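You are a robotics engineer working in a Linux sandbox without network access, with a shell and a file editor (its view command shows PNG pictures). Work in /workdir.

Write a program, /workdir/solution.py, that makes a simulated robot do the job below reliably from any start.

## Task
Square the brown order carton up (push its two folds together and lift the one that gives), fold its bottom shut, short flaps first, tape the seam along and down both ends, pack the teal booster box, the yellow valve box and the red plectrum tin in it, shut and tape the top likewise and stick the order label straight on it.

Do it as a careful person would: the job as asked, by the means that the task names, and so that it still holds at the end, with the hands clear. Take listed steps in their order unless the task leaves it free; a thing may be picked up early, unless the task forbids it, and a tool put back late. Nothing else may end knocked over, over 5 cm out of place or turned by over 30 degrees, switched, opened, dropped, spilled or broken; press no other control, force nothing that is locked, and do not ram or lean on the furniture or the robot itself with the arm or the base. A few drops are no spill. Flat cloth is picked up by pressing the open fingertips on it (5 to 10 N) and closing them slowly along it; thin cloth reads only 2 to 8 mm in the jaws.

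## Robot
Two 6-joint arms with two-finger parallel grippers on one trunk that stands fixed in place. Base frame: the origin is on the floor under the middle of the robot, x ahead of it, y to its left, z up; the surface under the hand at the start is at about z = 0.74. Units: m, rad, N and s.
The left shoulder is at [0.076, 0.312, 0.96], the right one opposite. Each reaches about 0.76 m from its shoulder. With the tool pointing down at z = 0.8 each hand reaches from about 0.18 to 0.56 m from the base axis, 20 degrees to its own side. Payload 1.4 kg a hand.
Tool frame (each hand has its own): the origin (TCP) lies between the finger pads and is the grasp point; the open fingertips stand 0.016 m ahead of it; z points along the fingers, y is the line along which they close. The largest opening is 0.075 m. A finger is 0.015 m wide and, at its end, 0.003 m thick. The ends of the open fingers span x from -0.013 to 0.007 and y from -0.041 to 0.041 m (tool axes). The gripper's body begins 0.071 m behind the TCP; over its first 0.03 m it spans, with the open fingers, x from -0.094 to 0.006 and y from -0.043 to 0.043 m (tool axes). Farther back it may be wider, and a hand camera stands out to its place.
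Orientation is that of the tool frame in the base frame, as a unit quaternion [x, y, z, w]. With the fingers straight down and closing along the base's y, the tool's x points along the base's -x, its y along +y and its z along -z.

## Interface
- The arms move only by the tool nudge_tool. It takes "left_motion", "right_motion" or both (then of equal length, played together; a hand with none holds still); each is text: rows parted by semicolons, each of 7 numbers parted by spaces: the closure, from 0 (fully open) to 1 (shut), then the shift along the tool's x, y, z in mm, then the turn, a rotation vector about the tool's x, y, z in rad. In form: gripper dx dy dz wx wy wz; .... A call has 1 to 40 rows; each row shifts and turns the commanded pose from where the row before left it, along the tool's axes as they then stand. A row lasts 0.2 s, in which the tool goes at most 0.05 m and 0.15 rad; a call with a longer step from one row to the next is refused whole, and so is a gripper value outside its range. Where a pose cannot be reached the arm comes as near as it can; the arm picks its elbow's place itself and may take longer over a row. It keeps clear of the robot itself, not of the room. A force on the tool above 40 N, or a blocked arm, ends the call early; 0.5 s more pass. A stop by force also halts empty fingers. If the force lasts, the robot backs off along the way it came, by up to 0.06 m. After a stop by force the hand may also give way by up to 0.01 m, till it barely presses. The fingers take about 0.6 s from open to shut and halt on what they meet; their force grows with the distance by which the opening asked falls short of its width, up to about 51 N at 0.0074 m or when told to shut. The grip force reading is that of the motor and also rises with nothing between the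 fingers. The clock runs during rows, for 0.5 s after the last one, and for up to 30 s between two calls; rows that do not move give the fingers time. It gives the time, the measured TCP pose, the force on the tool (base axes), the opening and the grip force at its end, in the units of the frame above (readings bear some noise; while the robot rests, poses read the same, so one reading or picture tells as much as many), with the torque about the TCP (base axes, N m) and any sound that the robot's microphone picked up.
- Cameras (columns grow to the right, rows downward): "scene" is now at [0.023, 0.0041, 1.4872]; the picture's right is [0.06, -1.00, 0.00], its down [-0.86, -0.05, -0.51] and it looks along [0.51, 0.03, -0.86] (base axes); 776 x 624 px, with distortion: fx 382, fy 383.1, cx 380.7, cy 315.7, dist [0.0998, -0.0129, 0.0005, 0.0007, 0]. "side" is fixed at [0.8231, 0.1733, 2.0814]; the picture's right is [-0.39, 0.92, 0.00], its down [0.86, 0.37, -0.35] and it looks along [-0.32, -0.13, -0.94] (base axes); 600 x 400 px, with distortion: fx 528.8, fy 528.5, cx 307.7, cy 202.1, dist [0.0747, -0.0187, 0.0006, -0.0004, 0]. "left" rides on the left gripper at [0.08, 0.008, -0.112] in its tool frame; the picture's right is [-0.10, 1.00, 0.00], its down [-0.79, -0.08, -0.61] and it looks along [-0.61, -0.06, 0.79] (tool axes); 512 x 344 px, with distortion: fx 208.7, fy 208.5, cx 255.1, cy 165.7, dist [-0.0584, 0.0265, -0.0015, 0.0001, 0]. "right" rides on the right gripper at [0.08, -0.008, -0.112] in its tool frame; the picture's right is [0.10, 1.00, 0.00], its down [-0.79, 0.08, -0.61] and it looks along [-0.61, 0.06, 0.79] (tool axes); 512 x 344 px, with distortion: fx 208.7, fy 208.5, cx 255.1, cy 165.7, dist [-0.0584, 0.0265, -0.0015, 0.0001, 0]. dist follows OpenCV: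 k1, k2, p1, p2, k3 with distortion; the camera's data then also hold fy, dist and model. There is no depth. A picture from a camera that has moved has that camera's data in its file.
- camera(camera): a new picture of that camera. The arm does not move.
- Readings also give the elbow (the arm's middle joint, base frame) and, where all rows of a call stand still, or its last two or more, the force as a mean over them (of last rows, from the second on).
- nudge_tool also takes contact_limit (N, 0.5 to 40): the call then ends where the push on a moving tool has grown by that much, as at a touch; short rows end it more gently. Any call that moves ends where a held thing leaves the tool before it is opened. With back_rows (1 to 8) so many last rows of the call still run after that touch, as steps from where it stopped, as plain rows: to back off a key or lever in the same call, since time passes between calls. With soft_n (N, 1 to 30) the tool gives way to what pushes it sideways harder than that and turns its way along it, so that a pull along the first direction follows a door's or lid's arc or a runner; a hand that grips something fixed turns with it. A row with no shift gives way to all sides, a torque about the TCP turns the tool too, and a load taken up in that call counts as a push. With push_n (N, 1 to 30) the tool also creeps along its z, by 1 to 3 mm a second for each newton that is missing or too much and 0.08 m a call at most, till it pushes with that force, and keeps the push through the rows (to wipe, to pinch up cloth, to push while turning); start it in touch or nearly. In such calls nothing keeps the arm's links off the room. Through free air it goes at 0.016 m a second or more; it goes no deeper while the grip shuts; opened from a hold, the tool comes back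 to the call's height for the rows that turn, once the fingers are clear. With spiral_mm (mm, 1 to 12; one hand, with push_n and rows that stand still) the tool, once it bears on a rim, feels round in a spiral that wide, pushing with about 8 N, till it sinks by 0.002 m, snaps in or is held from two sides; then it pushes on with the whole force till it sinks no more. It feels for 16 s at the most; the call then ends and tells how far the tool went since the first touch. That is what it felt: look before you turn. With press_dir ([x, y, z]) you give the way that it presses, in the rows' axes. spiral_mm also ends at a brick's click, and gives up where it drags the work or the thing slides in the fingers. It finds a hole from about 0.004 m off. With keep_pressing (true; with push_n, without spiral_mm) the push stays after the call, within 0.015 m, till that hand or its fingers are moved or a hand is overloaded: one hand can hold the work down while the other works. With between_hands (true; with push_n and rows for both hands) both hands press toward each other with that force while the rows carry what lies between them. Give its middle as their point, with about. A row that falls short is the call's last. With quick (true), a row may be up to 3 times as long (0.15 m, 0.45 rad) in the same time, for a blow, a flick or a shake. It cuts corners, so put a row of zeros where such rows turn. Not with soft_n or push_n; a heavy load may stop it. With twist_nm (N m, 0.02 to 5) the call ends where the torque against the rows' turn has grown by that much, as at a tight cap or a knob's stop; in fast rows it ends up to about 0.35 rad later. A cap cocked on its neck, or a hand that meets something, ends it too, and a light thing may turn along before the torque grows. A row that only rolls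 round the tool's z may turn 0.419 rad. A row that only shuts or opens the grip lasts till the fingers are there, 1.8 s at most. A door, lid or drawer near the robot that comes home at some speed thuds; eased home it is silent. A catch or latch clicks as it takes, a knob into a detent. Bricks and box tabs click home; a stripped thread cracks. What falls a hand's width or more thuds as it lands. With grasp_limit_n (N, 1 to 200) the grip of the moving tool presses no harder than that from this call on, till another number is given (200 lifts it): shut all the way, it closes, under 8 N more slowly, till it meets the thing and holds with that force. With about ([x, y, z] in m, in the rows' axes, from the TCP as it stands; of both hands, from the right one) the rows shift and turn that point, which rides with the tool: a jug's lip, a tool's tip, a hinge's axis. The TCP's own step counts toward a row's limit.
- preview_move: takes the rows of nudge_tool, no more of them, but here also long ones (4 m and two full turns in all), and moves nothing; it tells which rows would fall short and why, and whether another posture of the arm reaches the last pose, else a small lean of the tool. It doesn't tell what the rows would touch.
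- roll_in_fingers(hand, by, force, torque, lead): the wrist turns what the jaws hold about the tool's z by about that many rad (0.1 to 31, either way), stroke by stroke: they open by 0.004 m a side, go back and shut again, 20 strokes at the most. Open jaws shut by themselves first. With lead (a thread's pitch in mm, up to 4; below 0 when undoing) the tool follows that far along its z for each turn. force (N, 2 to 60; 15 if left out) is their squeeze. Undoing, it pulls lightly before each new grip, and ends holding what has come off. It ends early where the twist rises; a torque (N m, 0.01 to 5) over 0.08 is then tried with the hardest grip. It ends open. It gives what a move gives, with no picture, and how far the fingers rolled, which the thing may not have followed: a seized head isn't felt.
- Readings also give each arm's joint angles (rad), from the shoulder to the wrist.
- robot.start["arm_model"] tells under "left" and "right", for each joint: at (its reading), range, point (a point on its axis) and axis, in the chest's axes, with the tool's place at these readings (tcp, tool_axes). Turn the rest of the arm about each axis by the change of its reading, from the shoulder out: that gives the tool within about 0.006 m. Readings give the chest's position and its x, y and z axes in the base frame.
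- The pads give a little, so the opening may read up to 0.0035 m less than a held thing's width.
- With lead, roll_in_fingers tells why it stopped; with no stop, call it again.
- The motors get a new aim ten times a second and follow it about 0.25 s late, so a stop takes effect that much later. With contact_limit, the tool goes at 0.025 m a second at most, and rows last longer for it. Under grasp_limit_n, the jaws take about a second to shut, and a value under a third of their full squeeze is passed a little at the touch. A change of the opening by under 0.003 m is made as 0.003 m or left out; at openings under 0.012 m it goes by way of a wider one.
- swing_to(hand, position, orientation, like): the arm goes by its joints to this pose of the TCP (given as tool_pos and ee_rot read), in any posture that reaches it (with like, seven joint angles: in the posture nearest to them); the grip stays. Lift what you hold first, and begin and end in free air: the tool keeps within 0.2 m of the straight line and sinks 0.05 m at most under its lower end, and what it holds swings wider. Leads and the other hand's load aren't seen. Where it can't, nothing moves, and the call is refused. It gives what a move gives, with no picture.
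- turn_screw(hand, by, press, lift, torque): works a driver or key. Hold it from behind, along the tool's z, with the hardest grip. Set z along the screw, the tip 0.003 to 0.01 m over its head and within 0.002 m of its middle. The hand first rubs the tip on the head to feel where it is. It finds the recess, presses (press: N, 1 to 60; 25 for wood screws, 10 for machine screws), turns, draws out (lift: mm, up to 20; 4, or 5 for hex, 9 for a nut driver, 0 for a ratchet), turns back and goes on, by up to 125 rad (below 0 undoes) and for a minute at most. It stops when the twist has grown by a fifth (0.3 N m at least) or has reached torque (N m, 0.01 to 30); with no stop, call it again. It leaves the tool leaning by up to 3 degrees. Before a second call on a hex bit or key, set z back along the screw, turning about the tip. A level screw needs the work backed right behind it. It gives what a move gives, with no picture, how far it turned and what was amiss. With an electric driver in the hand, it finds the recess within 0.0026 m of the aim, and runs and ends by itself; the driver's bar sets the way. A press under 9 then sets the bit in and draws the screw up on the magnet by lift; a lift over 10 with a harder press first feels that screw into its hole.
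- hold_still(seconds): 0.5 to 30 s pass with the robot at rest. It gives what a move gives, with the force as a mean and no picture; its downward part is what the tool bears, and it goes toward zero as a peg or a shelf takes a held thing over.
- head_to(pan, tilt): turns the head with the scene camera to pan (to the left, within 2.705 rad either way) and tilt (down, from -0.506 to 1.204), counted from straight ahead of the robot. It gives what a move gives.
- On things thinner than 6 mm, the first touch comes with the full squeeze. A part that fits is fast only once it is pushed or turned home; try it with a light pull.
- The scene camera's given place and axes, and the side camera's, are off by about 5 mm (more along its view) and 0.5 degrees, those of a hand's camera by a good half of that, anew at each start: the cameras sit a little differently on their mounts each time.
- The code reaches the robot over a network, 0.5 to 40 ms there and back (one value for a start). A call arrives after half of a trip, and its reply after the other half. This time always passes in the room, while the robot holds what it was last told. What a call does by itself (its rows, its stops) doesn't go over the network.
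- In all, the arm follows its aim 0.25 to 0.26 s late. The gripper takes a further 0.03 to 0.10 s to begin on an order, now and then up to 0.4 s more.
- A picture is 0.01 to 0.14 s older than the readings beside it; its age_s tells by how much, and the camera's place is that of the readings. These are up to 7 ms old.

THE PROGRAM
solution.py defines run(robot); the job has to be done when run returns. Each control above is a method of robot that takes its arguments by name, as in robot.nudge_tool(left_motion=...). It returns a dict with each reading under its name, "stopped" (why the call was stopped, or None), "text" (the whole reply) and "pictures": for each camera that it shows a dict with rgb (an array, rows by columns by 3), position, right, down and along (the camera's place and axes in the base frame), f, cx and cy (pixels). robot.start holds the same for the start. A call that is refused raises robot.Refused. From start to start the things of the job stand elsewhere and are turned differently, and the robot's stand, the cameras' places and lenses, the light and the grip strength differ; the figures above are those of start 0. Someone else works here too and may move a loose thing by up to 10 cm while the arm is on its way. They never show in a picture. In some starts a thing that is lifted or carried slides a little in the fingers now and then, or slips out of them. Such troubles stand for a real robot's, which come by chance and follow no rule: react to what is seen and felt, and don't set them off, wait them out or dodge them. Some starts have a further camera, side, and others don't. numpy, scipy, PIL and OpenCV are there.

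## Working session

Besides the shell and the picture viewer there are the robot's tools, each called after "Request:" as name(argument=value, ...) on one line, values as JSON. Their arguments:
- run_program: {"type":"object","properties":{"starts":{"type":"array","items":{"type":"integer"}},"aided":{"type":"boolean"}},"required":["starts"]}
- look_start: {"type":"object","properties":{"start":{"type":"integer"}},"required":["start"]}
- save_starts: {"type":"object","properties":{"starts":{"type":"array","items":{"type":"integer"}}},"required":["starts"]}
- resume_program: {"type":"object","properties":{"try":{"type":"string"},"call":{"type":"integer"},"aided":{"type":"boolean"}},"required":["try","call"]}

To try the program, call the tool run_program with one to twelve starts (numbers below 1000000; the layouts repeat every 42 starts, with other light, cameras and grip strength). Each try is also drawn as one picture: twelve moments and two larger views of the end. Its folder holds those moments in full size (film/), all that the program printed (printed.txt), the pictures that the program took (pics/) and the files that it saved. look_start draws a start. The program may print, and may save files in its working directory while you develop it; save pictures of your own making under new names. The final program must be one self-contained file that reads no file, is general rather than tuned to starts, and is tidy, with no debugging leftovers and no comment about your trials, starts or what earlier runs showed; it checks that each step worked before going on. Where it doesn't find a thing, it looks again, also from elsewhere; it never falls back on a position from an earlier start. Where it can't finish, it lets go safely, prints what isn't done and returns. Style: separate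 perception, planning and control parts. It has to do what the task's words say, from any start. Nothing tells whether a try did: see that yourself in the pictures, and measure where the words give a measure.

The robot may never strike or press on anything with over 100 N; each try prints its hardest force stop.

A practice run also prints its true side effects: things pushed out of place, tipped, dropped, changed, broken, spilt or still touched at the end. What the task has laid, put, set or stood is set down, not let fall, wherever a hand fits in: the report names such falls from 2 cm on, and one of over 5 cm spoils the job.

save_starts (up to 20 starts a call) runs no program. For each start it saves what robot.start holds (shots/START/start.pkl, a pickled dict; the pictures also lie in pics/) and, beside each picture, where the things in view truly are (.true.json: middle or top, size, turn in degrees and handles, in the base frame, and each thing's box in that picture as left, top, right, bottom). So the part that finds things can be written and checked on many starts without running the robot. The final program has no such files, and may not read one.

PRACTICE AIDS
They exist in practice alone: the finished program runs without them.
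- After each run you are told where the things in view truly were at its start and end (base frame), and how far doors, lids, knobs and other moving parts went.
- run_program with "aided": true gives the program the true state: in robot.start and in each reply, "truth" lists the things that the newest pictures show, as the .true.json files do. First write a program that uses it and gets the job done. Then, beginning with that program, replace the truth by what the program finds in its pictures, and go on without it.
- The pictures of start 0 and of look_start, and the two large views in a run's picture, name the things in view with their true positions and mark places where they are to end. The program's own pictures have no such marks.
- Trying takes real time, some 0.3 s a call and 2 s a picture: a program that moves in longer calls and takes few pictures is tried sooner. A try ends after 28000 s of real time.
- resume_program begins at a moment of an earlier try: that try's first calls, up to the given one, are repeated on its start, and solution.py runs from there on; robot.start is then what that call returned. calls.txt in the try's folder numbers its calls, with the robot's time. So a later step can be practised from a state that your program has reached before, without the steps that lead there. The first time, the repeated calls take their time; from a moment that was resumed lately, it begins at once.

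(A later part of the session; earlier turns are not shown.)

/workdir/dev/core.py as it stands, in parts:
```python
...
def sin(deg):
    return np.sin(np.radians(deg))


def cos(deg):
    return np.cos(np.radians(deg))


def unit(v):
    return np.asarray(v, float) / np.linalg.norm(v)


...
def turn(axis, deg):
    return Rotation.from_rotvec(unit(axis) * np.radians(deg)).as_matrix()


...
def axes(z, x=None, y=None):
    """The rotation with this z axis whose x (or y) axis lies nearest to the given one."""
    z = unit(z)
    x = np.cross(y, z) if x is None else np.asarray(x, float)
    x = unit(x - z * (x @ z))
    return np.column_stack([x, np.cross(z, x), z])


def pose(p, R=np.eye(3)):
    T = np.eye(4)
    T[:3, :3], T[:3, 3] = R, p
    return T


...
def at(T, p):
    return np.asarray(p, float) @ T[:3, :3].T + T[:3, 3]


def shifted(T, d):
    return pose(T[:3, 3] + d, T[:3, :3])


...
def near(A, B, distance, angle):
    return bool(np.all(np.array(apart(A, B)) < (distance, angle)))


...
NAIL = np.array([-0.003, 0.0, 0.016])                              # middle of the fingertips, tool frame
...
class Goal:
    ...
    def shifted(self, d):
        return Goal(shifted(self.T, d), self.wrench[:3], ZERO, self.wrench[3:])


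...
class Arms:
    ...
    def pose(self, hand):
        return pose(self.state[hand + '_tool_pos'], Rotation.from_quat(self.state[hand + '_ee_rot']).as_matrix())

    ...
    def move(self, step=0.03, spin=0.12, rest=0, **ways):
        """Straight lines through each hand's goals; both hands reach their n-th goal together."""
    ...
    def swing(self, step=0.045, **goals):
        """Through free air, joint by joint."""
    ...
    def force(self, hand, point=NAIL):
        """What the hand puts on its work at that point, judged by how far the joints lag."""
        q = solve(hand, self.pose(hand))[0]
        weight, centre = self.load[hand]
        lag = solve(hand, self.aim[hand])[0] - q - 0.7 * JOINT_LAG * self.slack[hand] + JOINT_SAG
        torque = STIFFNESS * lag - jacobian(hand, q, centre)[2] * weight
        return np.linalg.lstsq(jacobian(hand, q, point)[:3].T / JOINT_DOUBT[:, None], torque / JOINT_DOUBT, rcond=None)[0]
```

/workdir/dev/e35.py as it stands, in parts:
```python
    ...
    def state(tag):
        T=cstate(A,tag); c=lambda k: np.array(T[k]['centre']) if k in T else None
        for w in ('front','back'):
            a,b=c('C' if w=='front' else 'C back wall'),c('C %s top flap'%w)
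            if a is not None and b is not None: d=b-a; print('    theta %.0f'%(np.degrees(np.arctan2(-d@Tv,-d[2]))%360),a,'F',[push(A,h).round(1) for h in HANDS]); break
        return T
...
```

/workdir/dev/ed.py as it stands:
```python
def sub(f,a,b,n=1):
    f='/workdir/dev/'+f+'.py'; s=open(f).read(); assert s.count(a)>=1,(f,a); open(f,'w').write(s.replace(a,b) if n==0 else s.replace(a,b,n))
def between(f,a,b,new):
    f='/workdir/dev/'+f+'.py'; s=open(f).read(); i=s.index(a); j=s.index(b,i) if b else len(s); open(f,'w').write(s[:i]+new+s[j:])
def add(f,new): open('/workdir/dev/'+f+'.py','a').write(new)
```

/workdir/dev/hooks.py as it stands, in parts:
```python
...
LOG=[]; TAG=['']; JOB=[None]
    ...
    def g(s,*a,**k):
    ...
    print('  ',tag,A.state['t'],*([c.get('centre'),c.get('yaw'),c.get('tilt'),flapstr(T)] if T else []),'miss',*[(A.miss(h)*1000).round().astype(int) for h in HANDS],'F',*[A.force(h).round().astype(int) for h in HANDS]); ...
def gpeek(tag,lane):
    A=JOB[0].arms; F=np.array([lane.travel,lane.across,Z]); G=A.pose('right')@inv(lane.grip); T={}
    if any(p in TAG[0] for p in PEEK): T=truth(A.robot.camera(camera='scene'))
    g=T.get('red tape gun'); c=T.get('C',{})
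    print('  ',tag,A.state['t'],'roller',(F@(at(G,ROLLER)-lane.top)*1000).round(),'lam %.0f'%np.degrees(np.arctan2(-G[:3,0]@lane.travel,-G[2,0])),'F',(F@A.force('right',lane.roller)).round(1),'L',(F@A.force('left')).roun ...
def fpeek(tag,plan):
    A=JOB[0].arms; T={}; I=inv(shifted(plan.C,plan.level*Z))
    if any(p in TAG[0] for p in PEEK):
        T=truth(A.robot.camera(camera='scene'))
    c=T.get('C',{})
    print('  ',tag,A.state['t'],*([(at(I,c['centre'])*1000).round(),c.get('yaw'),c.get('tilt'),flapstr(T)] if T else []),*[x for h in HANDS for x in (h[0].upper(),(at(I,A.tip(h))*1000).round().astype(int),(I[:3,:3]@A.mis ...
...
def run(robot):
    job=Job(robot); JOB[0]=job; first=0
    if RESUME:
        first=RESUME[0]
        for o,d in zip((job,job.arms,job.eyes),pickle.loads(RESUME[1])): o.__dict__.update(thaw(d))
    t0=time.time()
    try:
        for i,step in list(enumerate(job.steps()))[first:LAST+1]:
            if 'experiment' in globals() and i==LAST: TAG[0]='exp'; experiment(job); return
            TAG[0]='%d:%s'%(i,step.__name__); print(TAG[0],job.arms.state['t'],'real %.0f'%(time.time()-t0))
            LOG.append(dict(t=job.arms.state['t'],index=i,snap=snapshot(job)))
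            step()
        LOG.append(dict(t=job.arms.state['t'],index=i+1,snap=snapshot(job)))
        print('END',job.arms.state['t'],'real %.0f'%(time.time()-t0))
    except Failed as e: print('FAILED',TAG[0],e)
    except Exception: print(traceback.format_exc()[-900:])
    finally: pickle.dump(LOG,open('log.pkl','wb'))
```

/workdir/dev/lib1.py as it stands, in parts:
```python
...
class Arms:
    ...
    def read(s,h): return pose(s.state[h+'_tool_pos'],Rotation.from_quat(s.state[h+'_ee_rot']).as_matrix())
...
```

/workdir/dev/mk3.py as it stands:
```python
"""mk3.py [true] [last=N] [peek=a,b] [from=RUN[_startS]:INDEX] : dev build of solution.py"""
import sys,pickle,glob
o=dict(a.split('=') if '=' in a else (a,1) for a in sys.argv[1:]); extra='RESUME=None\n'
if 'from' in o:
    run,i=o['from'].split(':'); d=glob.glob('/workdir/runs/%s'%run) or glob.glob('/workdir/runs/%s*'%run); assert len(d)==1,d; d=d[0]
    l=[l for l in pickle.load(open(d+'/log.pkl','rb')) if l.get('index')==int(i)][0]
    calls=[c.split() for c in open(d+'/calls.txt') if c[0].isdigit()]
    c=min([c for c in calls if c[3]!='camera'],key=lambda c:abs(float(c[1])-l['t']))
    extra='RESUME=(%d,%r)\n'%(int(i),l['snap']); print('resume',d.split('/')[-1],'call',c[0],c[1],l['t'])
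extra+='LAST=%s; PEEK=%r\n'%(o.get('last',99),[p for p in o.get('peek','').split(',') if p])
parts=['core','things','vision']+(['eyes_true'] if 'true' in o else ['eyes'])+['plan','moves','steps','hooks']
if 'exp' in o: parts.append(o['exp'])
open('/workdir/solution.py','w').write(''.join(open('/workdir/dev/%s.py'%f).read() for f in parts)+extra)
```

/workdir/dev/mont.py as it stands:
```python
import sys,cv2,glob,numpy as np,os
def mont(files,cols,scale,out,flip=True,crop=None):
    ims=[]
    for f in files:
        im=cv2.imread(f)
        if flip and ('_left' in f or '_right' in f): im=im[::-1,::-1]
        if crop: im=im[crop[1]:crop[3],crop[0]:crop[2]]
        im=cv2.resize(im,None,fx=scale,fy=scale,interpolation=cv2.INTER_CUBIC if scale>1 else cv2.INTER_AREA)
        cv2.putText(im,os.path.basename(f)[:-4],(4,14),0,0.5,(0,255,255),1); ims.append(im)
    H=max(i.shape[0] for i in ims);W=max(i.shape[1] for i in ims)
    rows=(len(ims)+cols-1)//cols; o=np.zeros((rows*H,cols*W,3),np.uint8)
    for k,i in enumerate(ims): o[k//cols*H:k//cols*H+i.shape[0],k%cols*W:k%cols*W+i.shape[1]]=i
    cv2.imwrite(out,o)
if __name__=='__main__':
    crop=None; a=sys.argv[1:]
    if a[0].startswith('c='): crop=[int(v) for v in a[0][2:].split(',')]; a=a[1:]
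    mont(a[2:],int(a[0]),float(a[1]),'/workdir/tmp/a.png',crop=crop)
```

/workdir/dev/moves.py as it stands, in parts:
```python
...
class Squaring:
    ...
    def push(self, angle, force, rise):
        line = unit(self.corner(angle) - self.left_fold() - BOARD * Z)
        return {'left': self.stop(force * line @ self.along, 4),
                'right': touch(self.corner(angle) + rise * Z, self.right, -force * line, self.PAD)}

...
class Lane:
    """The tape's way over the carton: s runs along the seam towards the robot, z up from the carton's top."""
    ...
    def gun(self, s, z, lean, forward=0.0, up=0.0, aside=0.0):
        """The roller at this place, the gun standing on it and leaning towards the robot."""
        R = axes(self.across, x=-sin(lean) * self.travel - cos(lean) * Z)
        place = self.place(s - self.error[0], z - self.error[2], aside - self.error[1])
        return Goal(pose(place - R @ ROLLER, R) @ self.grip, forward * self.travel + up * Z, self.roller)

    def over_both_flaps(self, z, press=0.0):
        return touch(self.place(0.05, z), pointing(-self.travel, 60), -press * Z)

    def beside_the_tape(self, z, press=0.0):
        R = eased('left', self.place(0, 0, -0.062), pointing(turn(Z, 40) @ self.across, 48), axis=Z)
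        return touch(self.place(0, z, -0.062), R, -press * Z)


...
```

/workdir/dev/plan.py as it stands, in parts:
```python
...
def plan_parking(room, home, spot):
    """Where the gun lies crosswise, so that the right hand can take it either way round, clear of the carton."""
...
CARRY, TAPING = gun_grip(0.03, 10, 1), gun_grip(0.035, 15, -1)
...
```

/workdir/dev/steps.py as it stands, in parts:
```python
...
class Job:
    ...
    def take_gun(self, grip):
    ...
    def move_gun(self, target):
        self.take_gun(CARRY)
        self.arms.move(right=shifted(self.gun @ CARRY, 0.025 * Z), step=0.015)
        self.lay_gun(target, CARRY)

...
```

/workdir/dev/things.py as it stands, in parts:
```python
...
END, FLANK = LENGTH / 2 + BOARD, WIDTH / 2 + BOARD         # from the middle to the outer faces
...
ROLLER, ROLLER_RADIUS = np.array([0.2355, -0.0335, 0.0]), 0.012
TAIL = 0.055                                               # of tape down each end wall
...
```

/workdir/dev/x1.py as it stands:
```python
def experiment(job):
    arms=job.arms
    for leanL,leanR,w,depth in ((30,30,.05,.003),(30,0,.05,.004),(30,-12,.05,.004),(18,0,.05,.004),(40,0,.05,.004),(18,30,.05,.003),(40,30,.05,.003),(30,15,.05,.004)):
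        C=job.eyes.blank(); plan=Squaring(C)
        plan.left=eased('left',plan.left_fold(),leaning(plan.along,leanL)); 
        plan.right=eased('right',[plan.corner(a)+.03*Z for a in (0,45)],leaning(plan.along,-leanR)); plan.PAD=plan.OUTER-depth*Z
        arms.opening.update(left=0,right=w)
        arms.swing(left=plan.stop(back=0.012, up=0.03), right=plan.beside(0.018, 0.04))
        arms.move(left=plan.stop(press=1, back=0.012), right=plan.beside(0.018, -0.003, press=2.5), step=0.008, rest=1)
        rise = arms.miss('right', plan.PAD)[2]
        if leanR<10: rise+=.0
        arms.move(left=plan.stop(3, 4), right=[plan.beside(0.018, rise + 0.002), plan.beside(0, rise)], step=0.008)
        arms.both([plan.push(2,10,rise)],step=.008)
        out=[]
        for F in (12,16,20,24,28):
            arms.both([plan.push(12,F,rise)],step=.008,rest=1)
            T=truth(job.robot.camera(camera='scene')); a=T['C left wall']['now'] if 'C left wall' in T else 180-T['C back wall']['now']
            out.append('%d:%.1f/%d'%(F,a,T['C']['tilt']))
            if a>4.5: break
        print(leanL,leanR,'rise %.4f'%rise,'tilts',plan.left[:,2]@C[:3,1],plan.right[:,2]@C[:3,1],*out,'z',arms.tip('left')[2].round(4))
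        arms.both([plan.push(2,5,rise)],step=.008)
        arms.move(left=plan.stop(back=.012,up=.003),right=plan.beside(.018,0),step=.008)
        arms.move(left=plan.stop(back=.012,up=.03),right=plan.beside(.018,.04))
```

Request:
resume_program(try="066_start3", call=2, aided=true)

```text
start 3: the program ran to its end; ended at 156 s after 140 calls; force stops 0; side effects: mo tray was pushed out of place; picture: runs/067_start3/film.png
truly, at the start (base frame, m): brown order carton middle [0.385, 0.058, 0.742], turned -97.0 degrees; teal booster box middle [0.318, 0.26, 0.765], turned -21.0 degrees; brown order carton inside top [0.34, 0.063, 0.818], turned -97.0 degrees; yellow valve box middle [0.348, 0.337, 0.764], turned -21.0 degrees; red plectrum tin middle [0.378, 0.413, 0.755], turned -21.0 degrees; order label middle [0.618, -0.114, 0.815], turned -111.0 degrees; brown order carton back bottom flap middle [0.279, -0.081, 0.751], turned to 0.0 degrees (shut 90.0, open 0.0); brown order carton back wall middle [0.367, -0.091, 0.751], turned to 178.0 degrees (shut 90.0, open 0.0); brown order carton front bottom flap middle [0.296, 0.068, 0.742], turned to 0.0 degrees (shut 90.0, open 0.0); brown order carton left bottom flap middle [0.304, 0.102, 0.748], turned to 0.0 degrees (shut 90.0, open 0.0); brown order carton left wall middle [0.389, 0.093, 0.748], turned to 2.0 degrees (shut 90.0, open 0.0); order tray middle [0.348, 0.336, 0.746], turned -21.0 degrees; brown order carton back top flap middle [0.456, -0.101, 0.751], turned to 0.0 degrees (shut 90.0, open 0.0); brown order carton front top flap middle [0.473, 0.048, 0.742], turned to 0.0 degrees (shut 90.0, open 0.0); brown order carton left top flap middle [0.473, 0.083, 0.748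], turned to 0.0 degrees (shut 90.0, open 0.0); red tape gun middle [0.446, -0.3, 0.769], turned 0.0 degrees
truly, at the end (base frame, m): brown order carton middle [0.438, 0.151, 0.742], turned -84.0 degrees; teal booster box middle [0.323, 0.317, 0.765], turned -9.0 degrees; brown order carton inside top [0.394, 0.146, 0.818], turned -84.0 degrees; yellow valve box middle [0.336, 0.399, 0.764], turned -9.0 degrees; red plectrum tin middle [0.349, 0.479, 0.755], turned -9.0 degrees; order label middle [0.618, -0.114, 0.815], turned -111.0 degrees; brown order carton right wall middle [0.459, -0.033, 0.744], turned to 2.0 degrees (shut 90.0, open 0.0); brown order carton left wall middle [0.434, 0.186, 0.748], turned to 2.0 degrees (shut 90.0, open 0.0); brown order carton back wall middle [0.455, 0.002, 0.751], turned to 178.0 degrees (shut 90.0, open 0.0); brown order carton right bottom flap middle [0.374, -0.042, 0.745], turned to 0.5 degrees (shut 90.0, open 0.0); brown order carton right top flap middle [0.543, -0.023, 0.745], turned to 0.4 degrees (shut 90.0, open 0.0); brown order carton left top flap middle [0.519, 0.195, 0.748], turned to 0.1 degrees (shut 90.0, open 0.0); brown order carton left bottom flap middle [0.35, 0.177, 0.749], turned to -0.9 degrees (shut 90.0, open 0.0); brown order carton back top flap middle [0.543, 0.012, 0.751], turned to -0.5 degrees (shut 90.0, open 0.0); brown order carton back bottom flap middle [0.367, -0.008, 0.751], turned to -0.3 degrees (shut 90.0, open 0.0); order tray middle [0.334, 0.404, 0.746], turned -8.0 degrees
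truly, parts that move: brown order carton back bottom flap turns from 90 (shut) to 0 (open) degrees: 0 at the start, -0.5 to 0 on the way, -0.3 at the end; brown order carton back wall turns from 90 (shut) to 0 (open) degrees: 178 at the start, 174 to 178 on the way, 178 at the end; brown order carton front bottom flap turns from 90 (shut) to 0 (open) degrees: 0 at the start, 0 to 3.6 on the way, 1 at the end; brown order carton left bottom flap turns from 90 (shut) to 0 (open) degrees: 0 at the start, -3 to 0.2 on the way, -0.9 at the end; brown order carton left wall turns from 90 (shut) to 0 (open) degrees: 2 at the start, 2 to 6 on the way, 2 at the end; brown order carton back top flap turns from 90 (shut) to 0 (open) degrees: 0 at the start, -12.6 to 0 on the way, -0.5 at the end; brown order carton front top flap turns from 90 (shut) to 0 (open) degrees: 0 at the start, 0 to 0.4 on the way, 0.2 at the end; brown order carton left top flap turns from 90 (shut) to 0 (open) degrees: 0 at the start, -0.1 to 0.1 on the way, 0.1 at the end
 7 (right hand): the arm was blocked; the commanded pose is now the measured one
  ! swing_to right 26.6 (np.float64(0.10401468615964646), np.float64(32.892946039734156))
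  ! 28.3 stopped in row 2 (right hand): the arm was blocked; the commanded pose is now the measured one
  ! 32.0 stopped in row 16 (right hand): the arm was blocked; the commanded pose is now the measured one
30 0 rise 0.0000 tilts 3.0914580812488443e-18 0.0 12:2.0/21 16:2.0/21 20:2.0/21 24:2.0/21 28:2.0/21 z 0.7808
  ! 44.0 stopped in row 8 (right hand): the arm was blocked; the commanded pose is now the measured one
  ! 48.0 stopped in row 18 (right hand): the arm was blocked; the commanded pose is now the measured one
  ! 50.2 stopped in row 6 (right hand): the arm was blocked; the commanded pose is now the measured one
   look 50.2 [0.403, 0.042, 0.778] -94.0 19 
  ! 52.7 stopped in row 9 (right hand): the arm was blocked; the commanded pose is now the measured one
  ! swing_to right 52.7 (np.float64(0.11901644248839134), np.float64(37.54463372563982))
30 -12 rise 0.0276 tilts 3.719582324896073e-18 1.2172249113052115e-18 12:2.0/16 16:2.0/17 20:2.0/17 24:2.0/17 28:2.0/17 z 0.793
  ! 71.2 stopped in row 5 (right hand): the arm was blocked (hand on something outside); the commanded pose is now the measured one
  ! 71.7 stopped in row 1 (right hand): the held thing left the tool; the commanded pose is now the measured one
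   look 71.7 [0.435, 0.133, 0.757] -91.0 8 
  ! swing_to right 73.9 (np.float64(0.040529215424597836), np.float64(10.83324059496843))
18 0 rise 0.0217 tilts 3.116500544482191e-19 0.0 12:2.0/12 16:2.0/12 20:2.0/12 24:2.0/12 28:2.0/12 z 0.7387
   look 90.7 [0.445, 0.147, 0.76] -87.0 10 
  ! swing_to right 92.4 (np.float64(0.03162210427796262), np.float64(8.43147852142831))
40 0 rise 0.0330 tilts 4.7753006630577156e-18 0.03168853883165912 12:2.0/12 16:2.0/13 20:2.0/13 24:2.0/13 28:2.0/13 z 0.7388
   look 109.5 [0.452, 0.16, 0.762] -84.0 10 
18 30 rise 0.0145 tilts 1.771722346577817e-18 2.836079622669769e-18 12:2.0/15 16:2.0/15 20:2.0/15 24:2.0/15 28:2.0/15 z 0.7394
  ! 126.6 stopped in row 3 (right hand): the held thing left the tool; the commanded pose is now the measured one
   look 127.5 [0.443, 0.149, 0.769] -83.0 11 
40 30 rise -0.0034 tilts 4.326068481812665e-18 -8.387531054517322e-19 12:2.0/2 16:2.0/3 20:2.0/3 24:2.0/3 28:2.0/3 z 0.7403
   look 144.6 [0.44, 0.148, 0.742] -84.0 0 
30 15 rise -0.0021 tilts -2.836079622669769e-18 3.938357071044195e-20 12:6.0/0 z 0.7383
```

```bash
cd /workdir; grep -v look runs/067*/printed.txt
```

```text
30 30 rise -0.0035 tilts 1.6257665322514607e-19 -1.6257665322514607e-19 12:2.0/4 16:2.0/4 20:2.0/9 24:2.0/17 28:2.0/17 z 0.7416
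  ! 26.6 stopped in row 7 (right hand): the arm was blocked; the commanded pose is now the measured one
  ! swing_to right 26.6 (np.float64(0.10401468615964646), np.float64(32.892946039734156))
  ! 28.3 stopped in row 2 (right hand): the arm was blocked; the commanded pose is now the measured one
  ! 32.0 stopped in row 16 (right hand): the arm was blocked; the commanded pose is now the measured one
30 0 rise 0.0000 tilts 3.0914580812488443e-18 0.0 12:2.0/21 16:2.0/21 20:2.0/21 24:2.0/21 28:2.0/21 z 0.7808
  ! 44.0 stopped in row 8 (right hand): the arm was blocked; the commanded pose is now the measured one
  ! 48.0 stopped in row 18 (right hand): the arm was blocked; the commanded pose is now the measured one
  ! 50.2 stopped in row 6 (right hand): the arm was blocked; the commanded pose is now the measured one
  ! 52.7 stopped in row 9 (right hand): the arm was blocked; the commanded pose is now the measured one
  ! swing_to right 52.7 (np.float64(0.11901644248839134), np.float64(37.54463372563982))
30 -12 rise 0.0276 tilts 3.719582324896073e-18 1.2172249113052115e-18 12:2.0/16 16:2.0/17 20:2.0/17 24:2.0/17 28:2.0/17 z 0.793
  ! 71.2 stopped in row 5 (right hand): the arm was blocked (hand on something outside); the commanded pose is now the measured one
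  ! 71.7 stopped in row 1 (right hand): the held thing left the tool; the commanded pose is now the measured one
  ! swing_to right 73.9 (np.float64(0.040529215424597836), np.float64(10.83324059496843))
18 0 rise 0.0217 tilts 3.116500544482191e-19 0.0 12:2.0/12 16:2.0/12 20:2.0/12 24:2.0/12 28:2.0/12 z 0.7387
  ! swing_to right 92.4 (np.float64(0.03162210427796262), np.float64(8.43147852142831))
40 0 rise 0.0330 tilts 4.7753006630577156e-18 0.03168853883165912 12:2.0/12 16:2.0/13 20:2.0/13 24:2.0/13 28:2.0/13 z 0.7388
18 30 rise 0.0145 tilts 1.771722346577817e-18 2.836079622669769e-18 12:2.0/15 16:2.0/15 20:2.0/15 24:2.0/15 28:2.0/15 z 0.7394
  ! 126.6 stopped in row 3 (right hand): the held thing left the tool; the commanded pose is now the measured one
40 30 rise -0.0034 tilts 4.326068481812665e-18 -8.387531054517322e-19 12:2.0/2 16:2.0/3 20:2.0/3 24:2.0/3 28:2.0/3 z 0.7403
30 15 rise -0.0021 tilts -2.836079622669769e-18 3.938357071044195e-20 12:6.0/0 z 0.7383
```

```bash
cd /workdir; python3 - <<'E'
exec(open('dev/ed.py').read())
between('x1',"    for leanL,leanR","        C=job","    for leanL,leanR,w,depth in ((30,15,.075,.004),(22,15,.075,.004),(37,15,.075,.004),(26,10,.075,.004),(15,13,.075,.004),(26,20,.075,.004)):\n")
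sub('x1',"(12,16,20,24,28)","(8,11,14,18,22)")
sub('x1',"plan.PAD=plan.OUTER-depth*Z","plan.PAD=NAIL-w/2*Y-depth*Z")
sub('x1',"plan.push(2,10,rise)","plan.push(2,7,rise)")
sub('x1',"if a>4.5: break","if a>3.5 or T['C']['tilt']>6: break")
E
python3 dev/mk3.py true from=066_start3:2 last=2 exp=x1
```

```text
resume 066_start3 call 2 5.4 5.4
```

Request:
resume_program(try="066_start3", call=2, aided=true)

```text
start 3: the program ran to its end; ended at 98 s after 100 calls; force stops 0; side effects: none; picture: runs/068_start3/film.png
truly, at the start (base frame, m): brown order carton middle [0.385, 0.058, 0.742], turned -97.0 degrees; teal booster box middle [0.318, 0.26, 0.765], turned -21.0 degrees; brown order carton inside top [0.34, 0.063, 0.818], turned -97.0 degrees; yellow valve box middle [0.348, 0.337, 0.764], turned -21.0 degrees; red plectrum tin middle [0.378, 0.413, 0.755], turned -21.0 degrees; order label middle [0.618, -0.114, 0.815], turned -111.0 degrees; brown order carton back bottom flap middle [0.279, -0.081, 0.751], turned to 0.0 degrees (shut 90.0, open 0.0); brown order carton back wall middle [0.367, -0.091, 0.751], turned to 178.0 degrees (shut 90.0, open 0.0); brown order carton front bottom flap middle [0.296, 0.068, 0.742], turned to 0.0 degrees (shut 90.0, open 0.0); brown order carton left bottom flap middle [0.304, 0.102, 0.748], turned to 0.0 degrees (shut 90.0, open 0.0); brown order carton left wall middle [0.389, 0.093, 0.748], turned to 2.0 degrees (shut 90.0, open 0.0); order tray middle [0.348, 0.336, 0.746], turned -21.0 degrees; brown order carton back top flap middle [0.456, -0.101, 0.751], turned to 0.0 degrees (shut 90.0, open 0.0); brown order carton front top flap middle [0.473, 0.048, 0.742], turned to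 0.0 degrees (shut 90.0, open 0.0); brown order carton left top flap middle [0.473, 0.083, 0.748], turned to 0.0 degrees (shut 90.0, open 0.0); red tape gun middle [0.446, -0.3, 0.769], turned 0.0 degrees
truly, at the end (base frame, m): brown order carton middle [0.394, 0.103, 0.742], turned -96.0 degrees; teal booster box middle [0.322, 0.285, 0.765], turned -17.0 degrees; brown order carton inside top [0.35, 0.108, 0.818], turned -96.0 degrees; yellow valve box middle [0.346, 0.364, 0.764], turned -17.0 degrees; red plectrum tin middle [0.369, 0.443, 0.755], turned -17.0 degrees; order label middle [0.618, -0.114, 0.815], turned -111.0 degrees; brown order carton right wall middle [0.376, -0.081, 0.744], turned to 2.0 degrees (shut 90.0, open 0.0); brown order carton left wall middle [0.397, 0.138, 0.748], turned to 2.0 degrees (shut 90.0, open 0.0); brown order carton back wall middle [0.38, -0.046, 0.751], turned to 178.0 degrees (shut 90.0, open 0.0); brown order carton right top flap middle [0.461, -0.089, 0.744], turned to -0.0 degrees (shut 90.0, open 0.0); brown order carton right bottom flap middle [0.292, -0.072, 0.744], turned to -0.0 degrees (shut 90.0, open 0.0); brown order carton left top flap middle [0.482, 0.13, 0.748], turned to 0.0 degrees (shut 90.0, open 0.0); brown order carton left bottom flap middle [0.313, 0.147, 0.748], turned to 0.0 degrees (shut 90.0, open 0.0); brown order carton back top flap middle [0.468, -0.054, 0.751], turned to 0.0 degrees (shut 90.0, open 0.0); brown order carton back bottom flap middle [0.291, -0.037, 0.751], turned to 0.0 degrees (shut 90.0, open 0.0); order tray middle [0.345, 0.364, 0.746], turned -17.0 degrees
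truly, parts that move: brown order carton back bottom flap turns from 90 (shut) to 0 (open) degrees: 0 at the start, 0 to 0 on the way, 0 at the end; brown order carton back wall turns from 90 (shut) to 0 (open) degrees: 178 at the start, 168.8 to 178 on the way, 178 at the end; brown order carton front bottom flap turns from 90 (shut) to 0 (open) degrees: 0 at the start, 0 to 0 on the way, 0 at the end; brown order carton left bottom flap turns from 90 (shut) to 0 (open) degrees: 0 at the start, 0 to 0 on the way, 0 at the end; brown order carton left wall turns from 90 (shut) to 0 (open) degrees: 2 at the start, 2 to 11.2 on the way, 2 at the end; brown order carton back top flap turns from 90 (shut) to 0 (open) degrees: 0 at the start, 0 to 0 on the way, 0 at the end; brown order carton front top flap turns from 90 (shut) to 0 (open) degrees: 0 at the start, 0 to 0.3 on the way, 0.3 at the end; brown order carton left top flap turns from 90 (shut) to 0 (open) degrees: 0 at the start, 0 to 0 on the way, 0 at the end
   look 5.4 [0.385, 0.058, 0.742] -97.0 0 
30 15 rise -0.0024 tilts 1.6257665322514607e-19 2.094895404289766e-19 8:2.0/3 11:2.0/3 14:2.0/3 18:10.5/0 z 0.7388
   look 22.2 [0.384, 0.063, 0.742] -96.0 0 
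22 15 rise -0.0010 tilts -7.37264381840552e-20 -3.938357071044195e-20 8:2.0/3 11:2.0/3 14:3.3/3 18:11.2/0 z 0.7387
   look 36.8 [0.386, 0.079, 0.742] -96.0 0 
37 15 rise -0.0026 tilts 1.157900621842413e-17 -3.938357071044195e-20 8:2.0/3 11:2.0/3 14:2.0/3 18:10.0/0 z 0.7388
   look 51.5 [0.386, 0.081, 0.742] -96.0 0 
26 10 rise -0.0023 tilts -7.77459160862777e-18 4.3119580235040417e-19 8:2.0/3 11:2.0/3 14:2.0/3 18:10.2/0 z 0.7388
   look 66.2 [0.388, 0.09, 0.742] -96.0 0 
15 13 rise -0.0024 tilts 3.938357071044195e-20 1.8705189880709804e-18 8:2.0/4 11:2.0/4 14:2.0/4 18:2.0/4 22:2.0/4 z 0.7388
   look 82.3 [0.395, 0.103, 0.742] -95.0 0 
26 20 rise -0.0028 tilts 1.38078073622061e-18 1.0403107823113385e-18 8:2.0/3 11:2.0/3 14:2.0/3 18:2.0/3 22:10.1/0 z 0.7392
```

```bash
cd /workdir
python3 - <<'E'
exec(open('dev/ed.py').read())
sub('hooks',"def gpeek(tag,lane):","""def true_gun(g,G):
    h=np.array(g['handles'][0][:3]); d=np.array(g['centre'])-h
    z=G[:3,2]-unit(d)*(G[:3,2]@unit(d)); R=axes(z,x=d)@turn(Z,-np.degrees(np.arctan2(.017,.094)))
    return pose(h,R)
class Previewing:
    def __init__(s,r): s.r=r
    def __getattr__(s,k): return getattr(s.r,k)
    def nudge_tool(s,**k):
        if PREVIEW:
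            t=s.r.preview_move(**{a:b for a,b in k.items() if a.endswith('motion')})['text']
            LOG.append(dict(t=JOB[0].arms.state['t'],preview=t))
            if 'short' in t: print('  PV',JOB[0].arms.state['t'],t[:420].replace('\\n',' | '))
        return s.r.nudge_tool(**k)
def gpeek(tag,lane):""")
between('hooks',"    g=T.get('red tape gun')","def fpeek","""    g=T.get('red tape gun'); c=T.get('C',{}); lam=lambda G:round(np.degrees(np.arctan2(-G[:3,0]@lane.travel,-G[2,0]))); more=[]
    if g:
        Gt=true_gun(g,G); more=['true',(F@(at(Gt,ROLLER)-lane.top)*1000).round().astype(int),lam(Gt)]
    if c: more+=[(F@(np.array(c['centre'])-lane.top)*1000).round().astype(int)[:2],c['yaw']]
    print('  ',tag,A.state['t'],(F@(at(G,ROLLER)-lane.top)*1000).round().astype(int),lam(G),'F',(F@A.force('right',lane.roller)).round(1),'L',(F@A.force('left')).round().astype(int),*more,*re.findall('heard: (.*)',A.state['text']))
""")
sub('hooks',"    job=Job(robot);","    job=Job(Previewing(robot));")
sub('mk3',"extra+='LAST=%s;","extra+='PREVIEW=%s\\n'%('pv' in o)\nextra+='LAST=%s;")
E
cat > dev/x2.py <<'E'

def experiment(self):
        arms, parking = self.arms, plan_parking(self.room, self.gun_home, self.spot)
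        if not near(self.gun, parking, 0.04, 10):
            self.move_gun(parking)
        self.take_gun(TAPING)
        lane, wall, top = Lane(self.carton, self.level, TAPING), END + ROLLER_RADIUS, ROLLER_RADIUS
        arms.move(right=shifted(self.gun @ TAPING, (self.level + 0.03) * Z), step=0.02)
        arms.opening['left'] = 0.065
        arms.swing(left=lane.over_both_flaps(0.08), right=lane.gun(-0.16, 0.01, 20, aside=0.12), step=0.025)
        arms.move(left=[lane.over_both_flaps(0.035, 4), lane.over_both_flaps(0.015, 10), lane.over_both_flaps(0, 16)], step=0.008)
        def go(tag,*a,**k):
            arms.move(right=lane.gun(*a), step=0.008, spin=.05, rest=1); gpeek(tag,lane)
        arms.move(right=lane.gun(-0.155, -TAIL, 3), step=0.015, rest=1)
        gpeek('ready', lane)
        go('touch',-wall,-TAIL,2,2); go('press',-wall,-TAIL,2,6); go('up',-wall,-.045,2,6,2); go('up',-wall,-.025,2,6,2)
        go('rim',-wall,-.008,2,2,2); go('rim',-wall,.004,3,1,2); go('rim',-wall+.004,top+.003,4,.8,1)
        go('top',-END+.008,top+.002,7,1,-4); go('top',-.08,top,10,1,-6); go('top',-.025,top,10,1,-6)
        self.robot.camera(camera='left')
        arms.move(left=[lane.over_both_flaps(0, 8), lane.over_both_flaps(0.025)], step=0.01)
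        arms.opening['left'] = 0
        arms.move(left=[lane.over_both_flaps(0.03).shifted(-0.1 * lane.across), lane.beside_the_tape(0.03)])
        arms.move(left=[lane.beside_the_tape(0.005), lane.beside_the_tape(0, 18)], step=0.01)
        go('top',.01,top,15,1,-6); go('top',.04,top,20,1,-6); go('top',.065,top,26,1,-6); go('top',.09,top,32,1,-6); go('top',.108,top,45,1,-4)
        for a in (30,60,90): go('corner',END + top * sin(a), top * cos(a), 46 + a / 15, -4 * sin(a), -3 * cos(a) - sin(a))
        go('down',wall,-TAIL,52,-4.5,-1)
        go('cut',wall,-TAIL,42,-4)
        arms.move(right=[lane.gun(wall + 0.025, -TAIL, 30), lane.gun(wall + 0.025, 0.05, 25)], step=0.012)
E
python3 dev/mk3.py true from=066_start33:6 last=6 exp=x2 peek=exp pv
```

```text
resume 066_start33 call 103 235.6 235.6
```

Request:
resume_program(try="066_start33", call=103, aided=true)

```text
start 33: the program ran to its end; ended at 321 s after 105 calls; force stops 0; side effects: mo carton back bottom is still touched; mo gun is still touched; picture: runs/069_start33/film.png
truly, at the start (base frame, m): brown order carton middle [0.425, -0.006, 0.742], turned -67.0 degrees; teal booster box middle [0.346, 0.263, 0.765], turned -91.0 degrees; brown order carton inside top [0.384, -0.023, 0.818], turned -67.0 degrees; yellow valve box middle [0.429, 0.262, 0.764], turned -91.0 degrees; red plectrum tin middle [0.511, 0.261, 0.755], turned -91.0 degrees; order label middle [0.712, -0.219, 0.815], turned -103.0 degrees; cress seedling middle [0.25, -0.72, 0.913], turned 80.0 degrees; order tray middle [0.428, 0.262, 0.746], turned -91.0 degrees; brown order carton left bottom flap middle [0.334, -0.007, 0.748], turned to 0.0 degrees (shut 90.0, open 0.0); brown order carton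 left wall middle [0.412, 0.027, 0.748], turned to 2.0 degrees (shut 90.0, open 0.0); red tape gun middle [0.496, -0.372, 0.769], turned 0.0 degrees; brown order carton front bottom flap middle [0.344, -0.041, 0.742], turned to 0.0 degrees (shut 90.0, open 0.0); brown order carton left top flap middle [0.49, 0.06, 0.748], turned to 0.0 degrees (shut 90.0, open 0.0); brown order carton right bottom flap middle [0.42, -0.209, 0.744], turned to -0.0 degrees (shut 90.0, open 0.0); brown order carton back bottom flap middle [0.402, -0.179, 0.751], turned to 0.0 degrees (shut 90.0, open 0.0); brown order carton front top flap middle [0.507, 0.029, 0.742], turned to 0.0 degrees (shut 90.0, open 0.0)
truly, at the end (base frame, m): brown order carton middle [0.399, -0.074, 0.866], turned -36.0 degrees; teal booster box middle [0.346, 0.263, 0.765], turned -91.0 degrees; brown order carton inside top [0.444, -0.012, 0.911], turned -36.0 degrees; yellow valve box middle [0.429, 0.262, 0.764], turned -91.0 degrees; red plectrum tin middle [0.511, 0.261, 0.755], turned -91.0 degrees; order label middle [0.712, -0.219, 0.815], turned -103.0 degrees; brown order carton back bottom flap middle [0.472, 0.015, 0.917], turned to 90.5 degrees (shut 90.0, open 0.0); brown order carton back wall middle [0.495, 0.046, 0.866], turned to 92.6 degrees (shut 90.0, open 0.0); red tape gun middle [0.296, 0.098, 1.047], turned -24.0 degrees; brown order carton left bottom flap middle [0.386, 0.029, 0.908], turned to 97.4 degrees (shut 90.0, open 0.0); brown order carton front bottom flap middle [0.421, -0.043, 0.917], turned to 90.4 degrees (shut 90.0, open 0.0); brown order carton right bottom flap middle [0.507, -0.056, 0.909], turned to 96.5 degrees (shut 90.0, open 0.0); brown order carton left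 wall middle [0.357, 0.053, 0.866], turned to 87.4 degrees (shut 90.0, open 0.0); brown order carton back top flap middle [0.495, 0.046, 0.778], turned to 0.3 degrees (shut 90.0, open 0.0); brown order carton left top flap middle [0.358, 0.052, 0.781], turned to 1.0 degrees (shut 90.0, open 0.0); brown order carton front top flap middle [0.4, -0.072, 0.778], turned to 3.0 degrees (shut 90.0, open 0.0)
truly, parts that move: brown order carton left bottom flap turns from 90 (shut) to 0 (open) degrees: 0 at the start, 0 to 161.9 on the way, 97.4 at the end; brown order carton left wall turns from 90 (shut) to 0 (open) degrees: 2 at the start, 2 to 135 on the way, 87.4 at the end; brown order carton front bottom flap turns from 90 (shut) to 0 (open) degrees: 0 at the start, -1.1 to 90.5 on the way, 90.4 at the end; brown order carton left top flap turns from 90 (shut) to 0 (open) degrees: 0 at the start, 0 to 4 on the way, 1 at the end; brown order carton right bottom flap turns from 90 (shut) to 0 (open) degrees: -0 at the start, -0 to 160.5 on the way, 96.5 at the end; brown order carton back bottom flap turns from 90 (shut) to 0 (open) degrees: 0 at the start, -19.3 to 90.5 on the way, 90.5 at the end; brown order carton front top flap turns from 90 (shut) to 0 (open) degrees: 0 at the start, -0.5 to 8 on the way, 3 at the end; kitchen scale tare button slides from 0 (shut) to 2 (open) mm: -0 at the start, -0 to -0 on the way, -0 at the end
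42   -3  -52] 3 F [ 3.1 -0.3  0.7] L [ -3   0 -21] true [-130  -15  -51] 0 [ 1 76] -34.0
   press 281.8 [-138   -3  -52] 3 F [ 6.8 -0.1  0.6] L [ -3   0 -21] true [-128  -14  -51] 0 [ 1 76] -34.0 rip
   up 283.0 [-138   -7  -34] 3 F [6.7 0.  1.7] L [ -3   0 -21] true [-128  -17  -33] 0 [ 1 76] -34.0 rip
   up 284.4 [-138   -8  -16] 3 F [6.7 0.8 1.9] L [ -3   0 -21] true [-128  -20  -15] 0 [ 1 76] -34.0
   rim 285.7 [-109  -17    9] 0 F [0.5 1.9 1. ] L [ -3   0 -21] true [-92 -29  12] -4 [ 1 76] -34.0
   rim 286.9 [-112  -11   15] 1 F [-0.2  1.5  1.1] L [ -3   0 -21] true [-94 -23  17] -3 [ 1 76] -34.0
   rim 288.1 [-110   -7   18] 2 F [-0.1  1.5  1.3] L [ -3   0 -21] true [-93 -21  19] -1 [ 1 76] -34.0
   top 289.6 [-86   1   9] 4 F [-0.1  0.5 -3.2] L [ -3   0 -21] true [-69 -12  11] 0 [ 1 76] -34.0 snap, rip
   top 291.4 [-66   0  10] 7 F [ 0.2  0.1 -5.5] L [ -3   0 -21] true [-49 -15  11] 4 [ 1 76] -34.0 rip
   top 293.6 [-12   0  11] 8 F [ 0.3 -0.1 -5.5] L [ -3   0 -21] true [  6 -16  11] 4 [ 1 76] -34.0 rip
  PV 293.6 left hand would fall short: row 5, 6 (row 5: the arm would meet the other arm; short by 0.012 m and 0.035 rad; no clear posture reaches the last pose from here; it does with the tool turned by [-0.192, 0.122, -0.14] rad about the base axes)
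   top 302.6 [25 -2 14] 13 F [-0.1 -0.5 -6.1] L [ -1   1 -20] true [ 41 -17  11] 10 [ 6 70] -36.0 rip
   top 304.6 [51 -3 16] 18 F [-0.1 -0.5 -6.3] L [ -1   1 -20] true [ 67 -20  12] 16 [ 6 70] -36.0 rip
   top 306.5 [77 -6 18] 24 F [-0.2 -0.6 -6.6] L [ -1   1 -21] true [ 92 -26  12] 22 [ 6 70] -36.0 rip
   top 308.5 [110   7 -11] 30 F [-0.1  0.8 -3.1] L [ -1   1 -21] true [126 -12 -23] 27 [ 6 70] -36.0 rip, snap
   top 310.9 [129   7 -13] 42 F [-0.8 -1.2 -0.4] L [ -1   1 -21] true [144 -14 -30] 39 [ 7 70] -36.0
   corner 312.2 [114  13  -4] 48 F [-1.1 -0.7  0.4] L [ -1   1 -21] true [127 -10 -21] 46 [ 7 70] -36.0
   corner 313.4 [112  12   1] 52 F [-1.9 -0.5  0.2] L [ -1   1 -21] true [125 -12 -17] 49 [ 7 70] -36.0
   corner 314.6 [111   8   5] 54 F [-2.4 -0.2  0.3] L [ -1   1 -21] true [126 -18 -13] 51 [ 6 70] -36.0
   down 316.7 [113   7 -50] 54 F [-3.6 -0.6 -0.5] L [ -1   1 -21] true [126 -19 -68] 51 [ 6 70] -36.0
   cut 318.5 [111   2 -47] 44 F [-2.6  0.3 -0.5] L [ -1   1 -21] true [127 -22 -63] 42 [ 5 71] -36.0
  PV 318.5 right hand would fall short: row 9, 10, 11, 12, 13, 14 (row 9: the arm would meet the other arm; short by 0.008 m and 0.0 rad; another posture of the arm reaches the last pose)
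```

```bash
cd /workdir; grep -v look runs/069*/printed.txt | head -c 3500
```

```text
   width 0.0218
   width 0.0218
   ready 279.1 [-151   -1  -48] 3 F [ 0.  -0.7 -0.4] L [ -3   0 -21] true [-132  -13  -44] -2 [ 1 76] -34.0
   touch 280.7 [-142   -3  -52] 3 F [ 3.1 -0.3  0.7] L [ -3   0 -21] true [-130  -15  -51] 0 [ 1 76] -34.0
   press 281.8 [-138   -3  -52] 3 F [ 6.8 -0.1  0.6] L [ -3   0 -21] true [-128  -14  -51] 0 [ 1 76] -34.0 rip
   up 283.0 [-138   -7  -34] 3 F [6.7 0.  1.7] L [ -3   0 -21] true [-128  -17  -33] 0 [ 1 76] -34.0 rip
   up 284.4 [-138   -8  -16] 3 F [6.7 0.8 1.9] L [ -3   0 -21] true [-128  -20  -15] 0 [ 1 76] -34.0
   rim 285.7 [-109  -17    9] 0 F [0.5 1.9 1. ] L [ -3   0 -21] true [-92 -29  12] -4 [ 1 76] -34.0
   rim 286.9 [-112  -11   15] 1 F [-0.2  1.5  1.1] L [ -3   0 -21] true [-94 -23  17] -3 [ 1 76] -34.0
   rim 288.1 [-110   -7   18] 2 F [-0.1  1.5  1.3] L [ -3   0 -21] true [-93 -21  19] -1 [ 1 76] -34.0
   top 289.6 [-86   1   9] 4 F [-0.1  0.5 -3.2] L [ -3   0 -21] true [-69 -12  11] 0 [ 1 76] -34.0 snap, rip
   top 291.4 [-66   0  10] 7 F [ 0.2  0.1 -5.5] L [ -3   0 -21] true [-49 -15  11] 4 [ 1 76] -34.0 rip
   top 293.6 [-12   0  11] 8 F [ 0.3 -0.1 -5.5] L [ -3   0 -21] true [  6 -16  11] 4 [ 1 76] -34.0 rip
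  PV 293.6 left hand would fall short: row 5, 6 (row 5: the arm would meet the other arm; short by 0.012 m and 0.035 rad; no clear posture reaches the last pose from here; it does with the tool turned by [-0.192, 0.122, -0.14] rad about the base axes)
   top 302.6 [25 -2 14] 13 F [-0.1 -0.5 -6.1] L [ -1   1 -20] true [ 41 -17  11] 10 [ 6 70] -36.0 rip
   top 304.6 [51 -3 16] 18 F [-0.1 -0.5 -6.3] L [ -1   1 -20] true [ 67 -20  12] 16 [ 6 70] -36.0 rip
   top 306.5 [77 -6 18] 24 F [-0.2 -0.6 -6.6] L [ -1   1 -21] true [ 92 -26  12] 22 [ 6 70] -36.0 rip
   top 308.5 [110   7 -11] 30 F [-0.1  0.8 -3.1] L [ -1   1 -21] true [126 -12 -23] 27 [ 6 70] -36.0 rip, snap
   top 310.9 [129   7 -13] 42 F [-0.8 -1.2 -0.4] L [ -1   1 -21] true [144 -14 -30] 39 [ 7 70] -36.0
   corner 312.2 [114  13  -4] 48 F [-1.1 -0.7  0.4] L [ -1   1 -21] true [127 -10 -21] 46 [ 7 70] -36.0
   corner 313.4 [112  12   1] 52 F [-1.9 -0.5  0.2] L [ -1   1 -21] true [125 -12 -17] 49 [ 7 70] -36.0
   corner 314.6 [111   8   5] 54 F [-2.4 -0.2  0.3] L [ -1   1 -21] true [126 -18 -13] 51 [ 6 70] -36.0
   down 316.7 [113   7 -50] 54 F [-3.6 -0.6 -0.5] L [ -1   1 -21] true [126 -19 -68] 51 [ 6 70] -36.0
   cut 318.5 [111   2 -47] 44 F [-2.6  0.3 -0.5] L [ -1   1 -21] true [127 -22 -63] 42 [ 5 71] -36.0
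  PV 318.5 right hand would fall short: row 9, 10, 11, 12, 13, 14 (row 9: the arm would meet the other arm; short by 0.008 m and 0.0 rad; another posture of the arm reaches the last pose)
```

```bash
cd /workdir; ls runs/069*/pics/*.png | xargs -n1 basename | tr '\n' ' '; f=($(ls runs/069*/pics/*scene.png)); python3 dev/mont.py c=300,130,560,370 3 2 ${f[2]} ${f[7]} ${f[11]} ${f[14]} ${f[16]} ${f[21]}; cp tmp/a.png tmp/b.png; python3 dev/mont.py 2 1.3 $(ls runs/069*/pics/*left.png | tail -1) $(ls runs/069*/film/*.png | tail -1)
```

```text
154_scene.png 170_scene.png 173_scene.png 176_scene.png 179_scene.png 182_scene.png 185_scene.png 188_scene.png 191_scene.png 194_scene.png 197_scene.png 200_scene.png 201_left.png 210_scene.png 213_scene.png 216_scene.png 219_scene.png 222_scene.png 225_scene.png 228_scene.png 231_scene.png 234_scene.png 237_scene.png 
```

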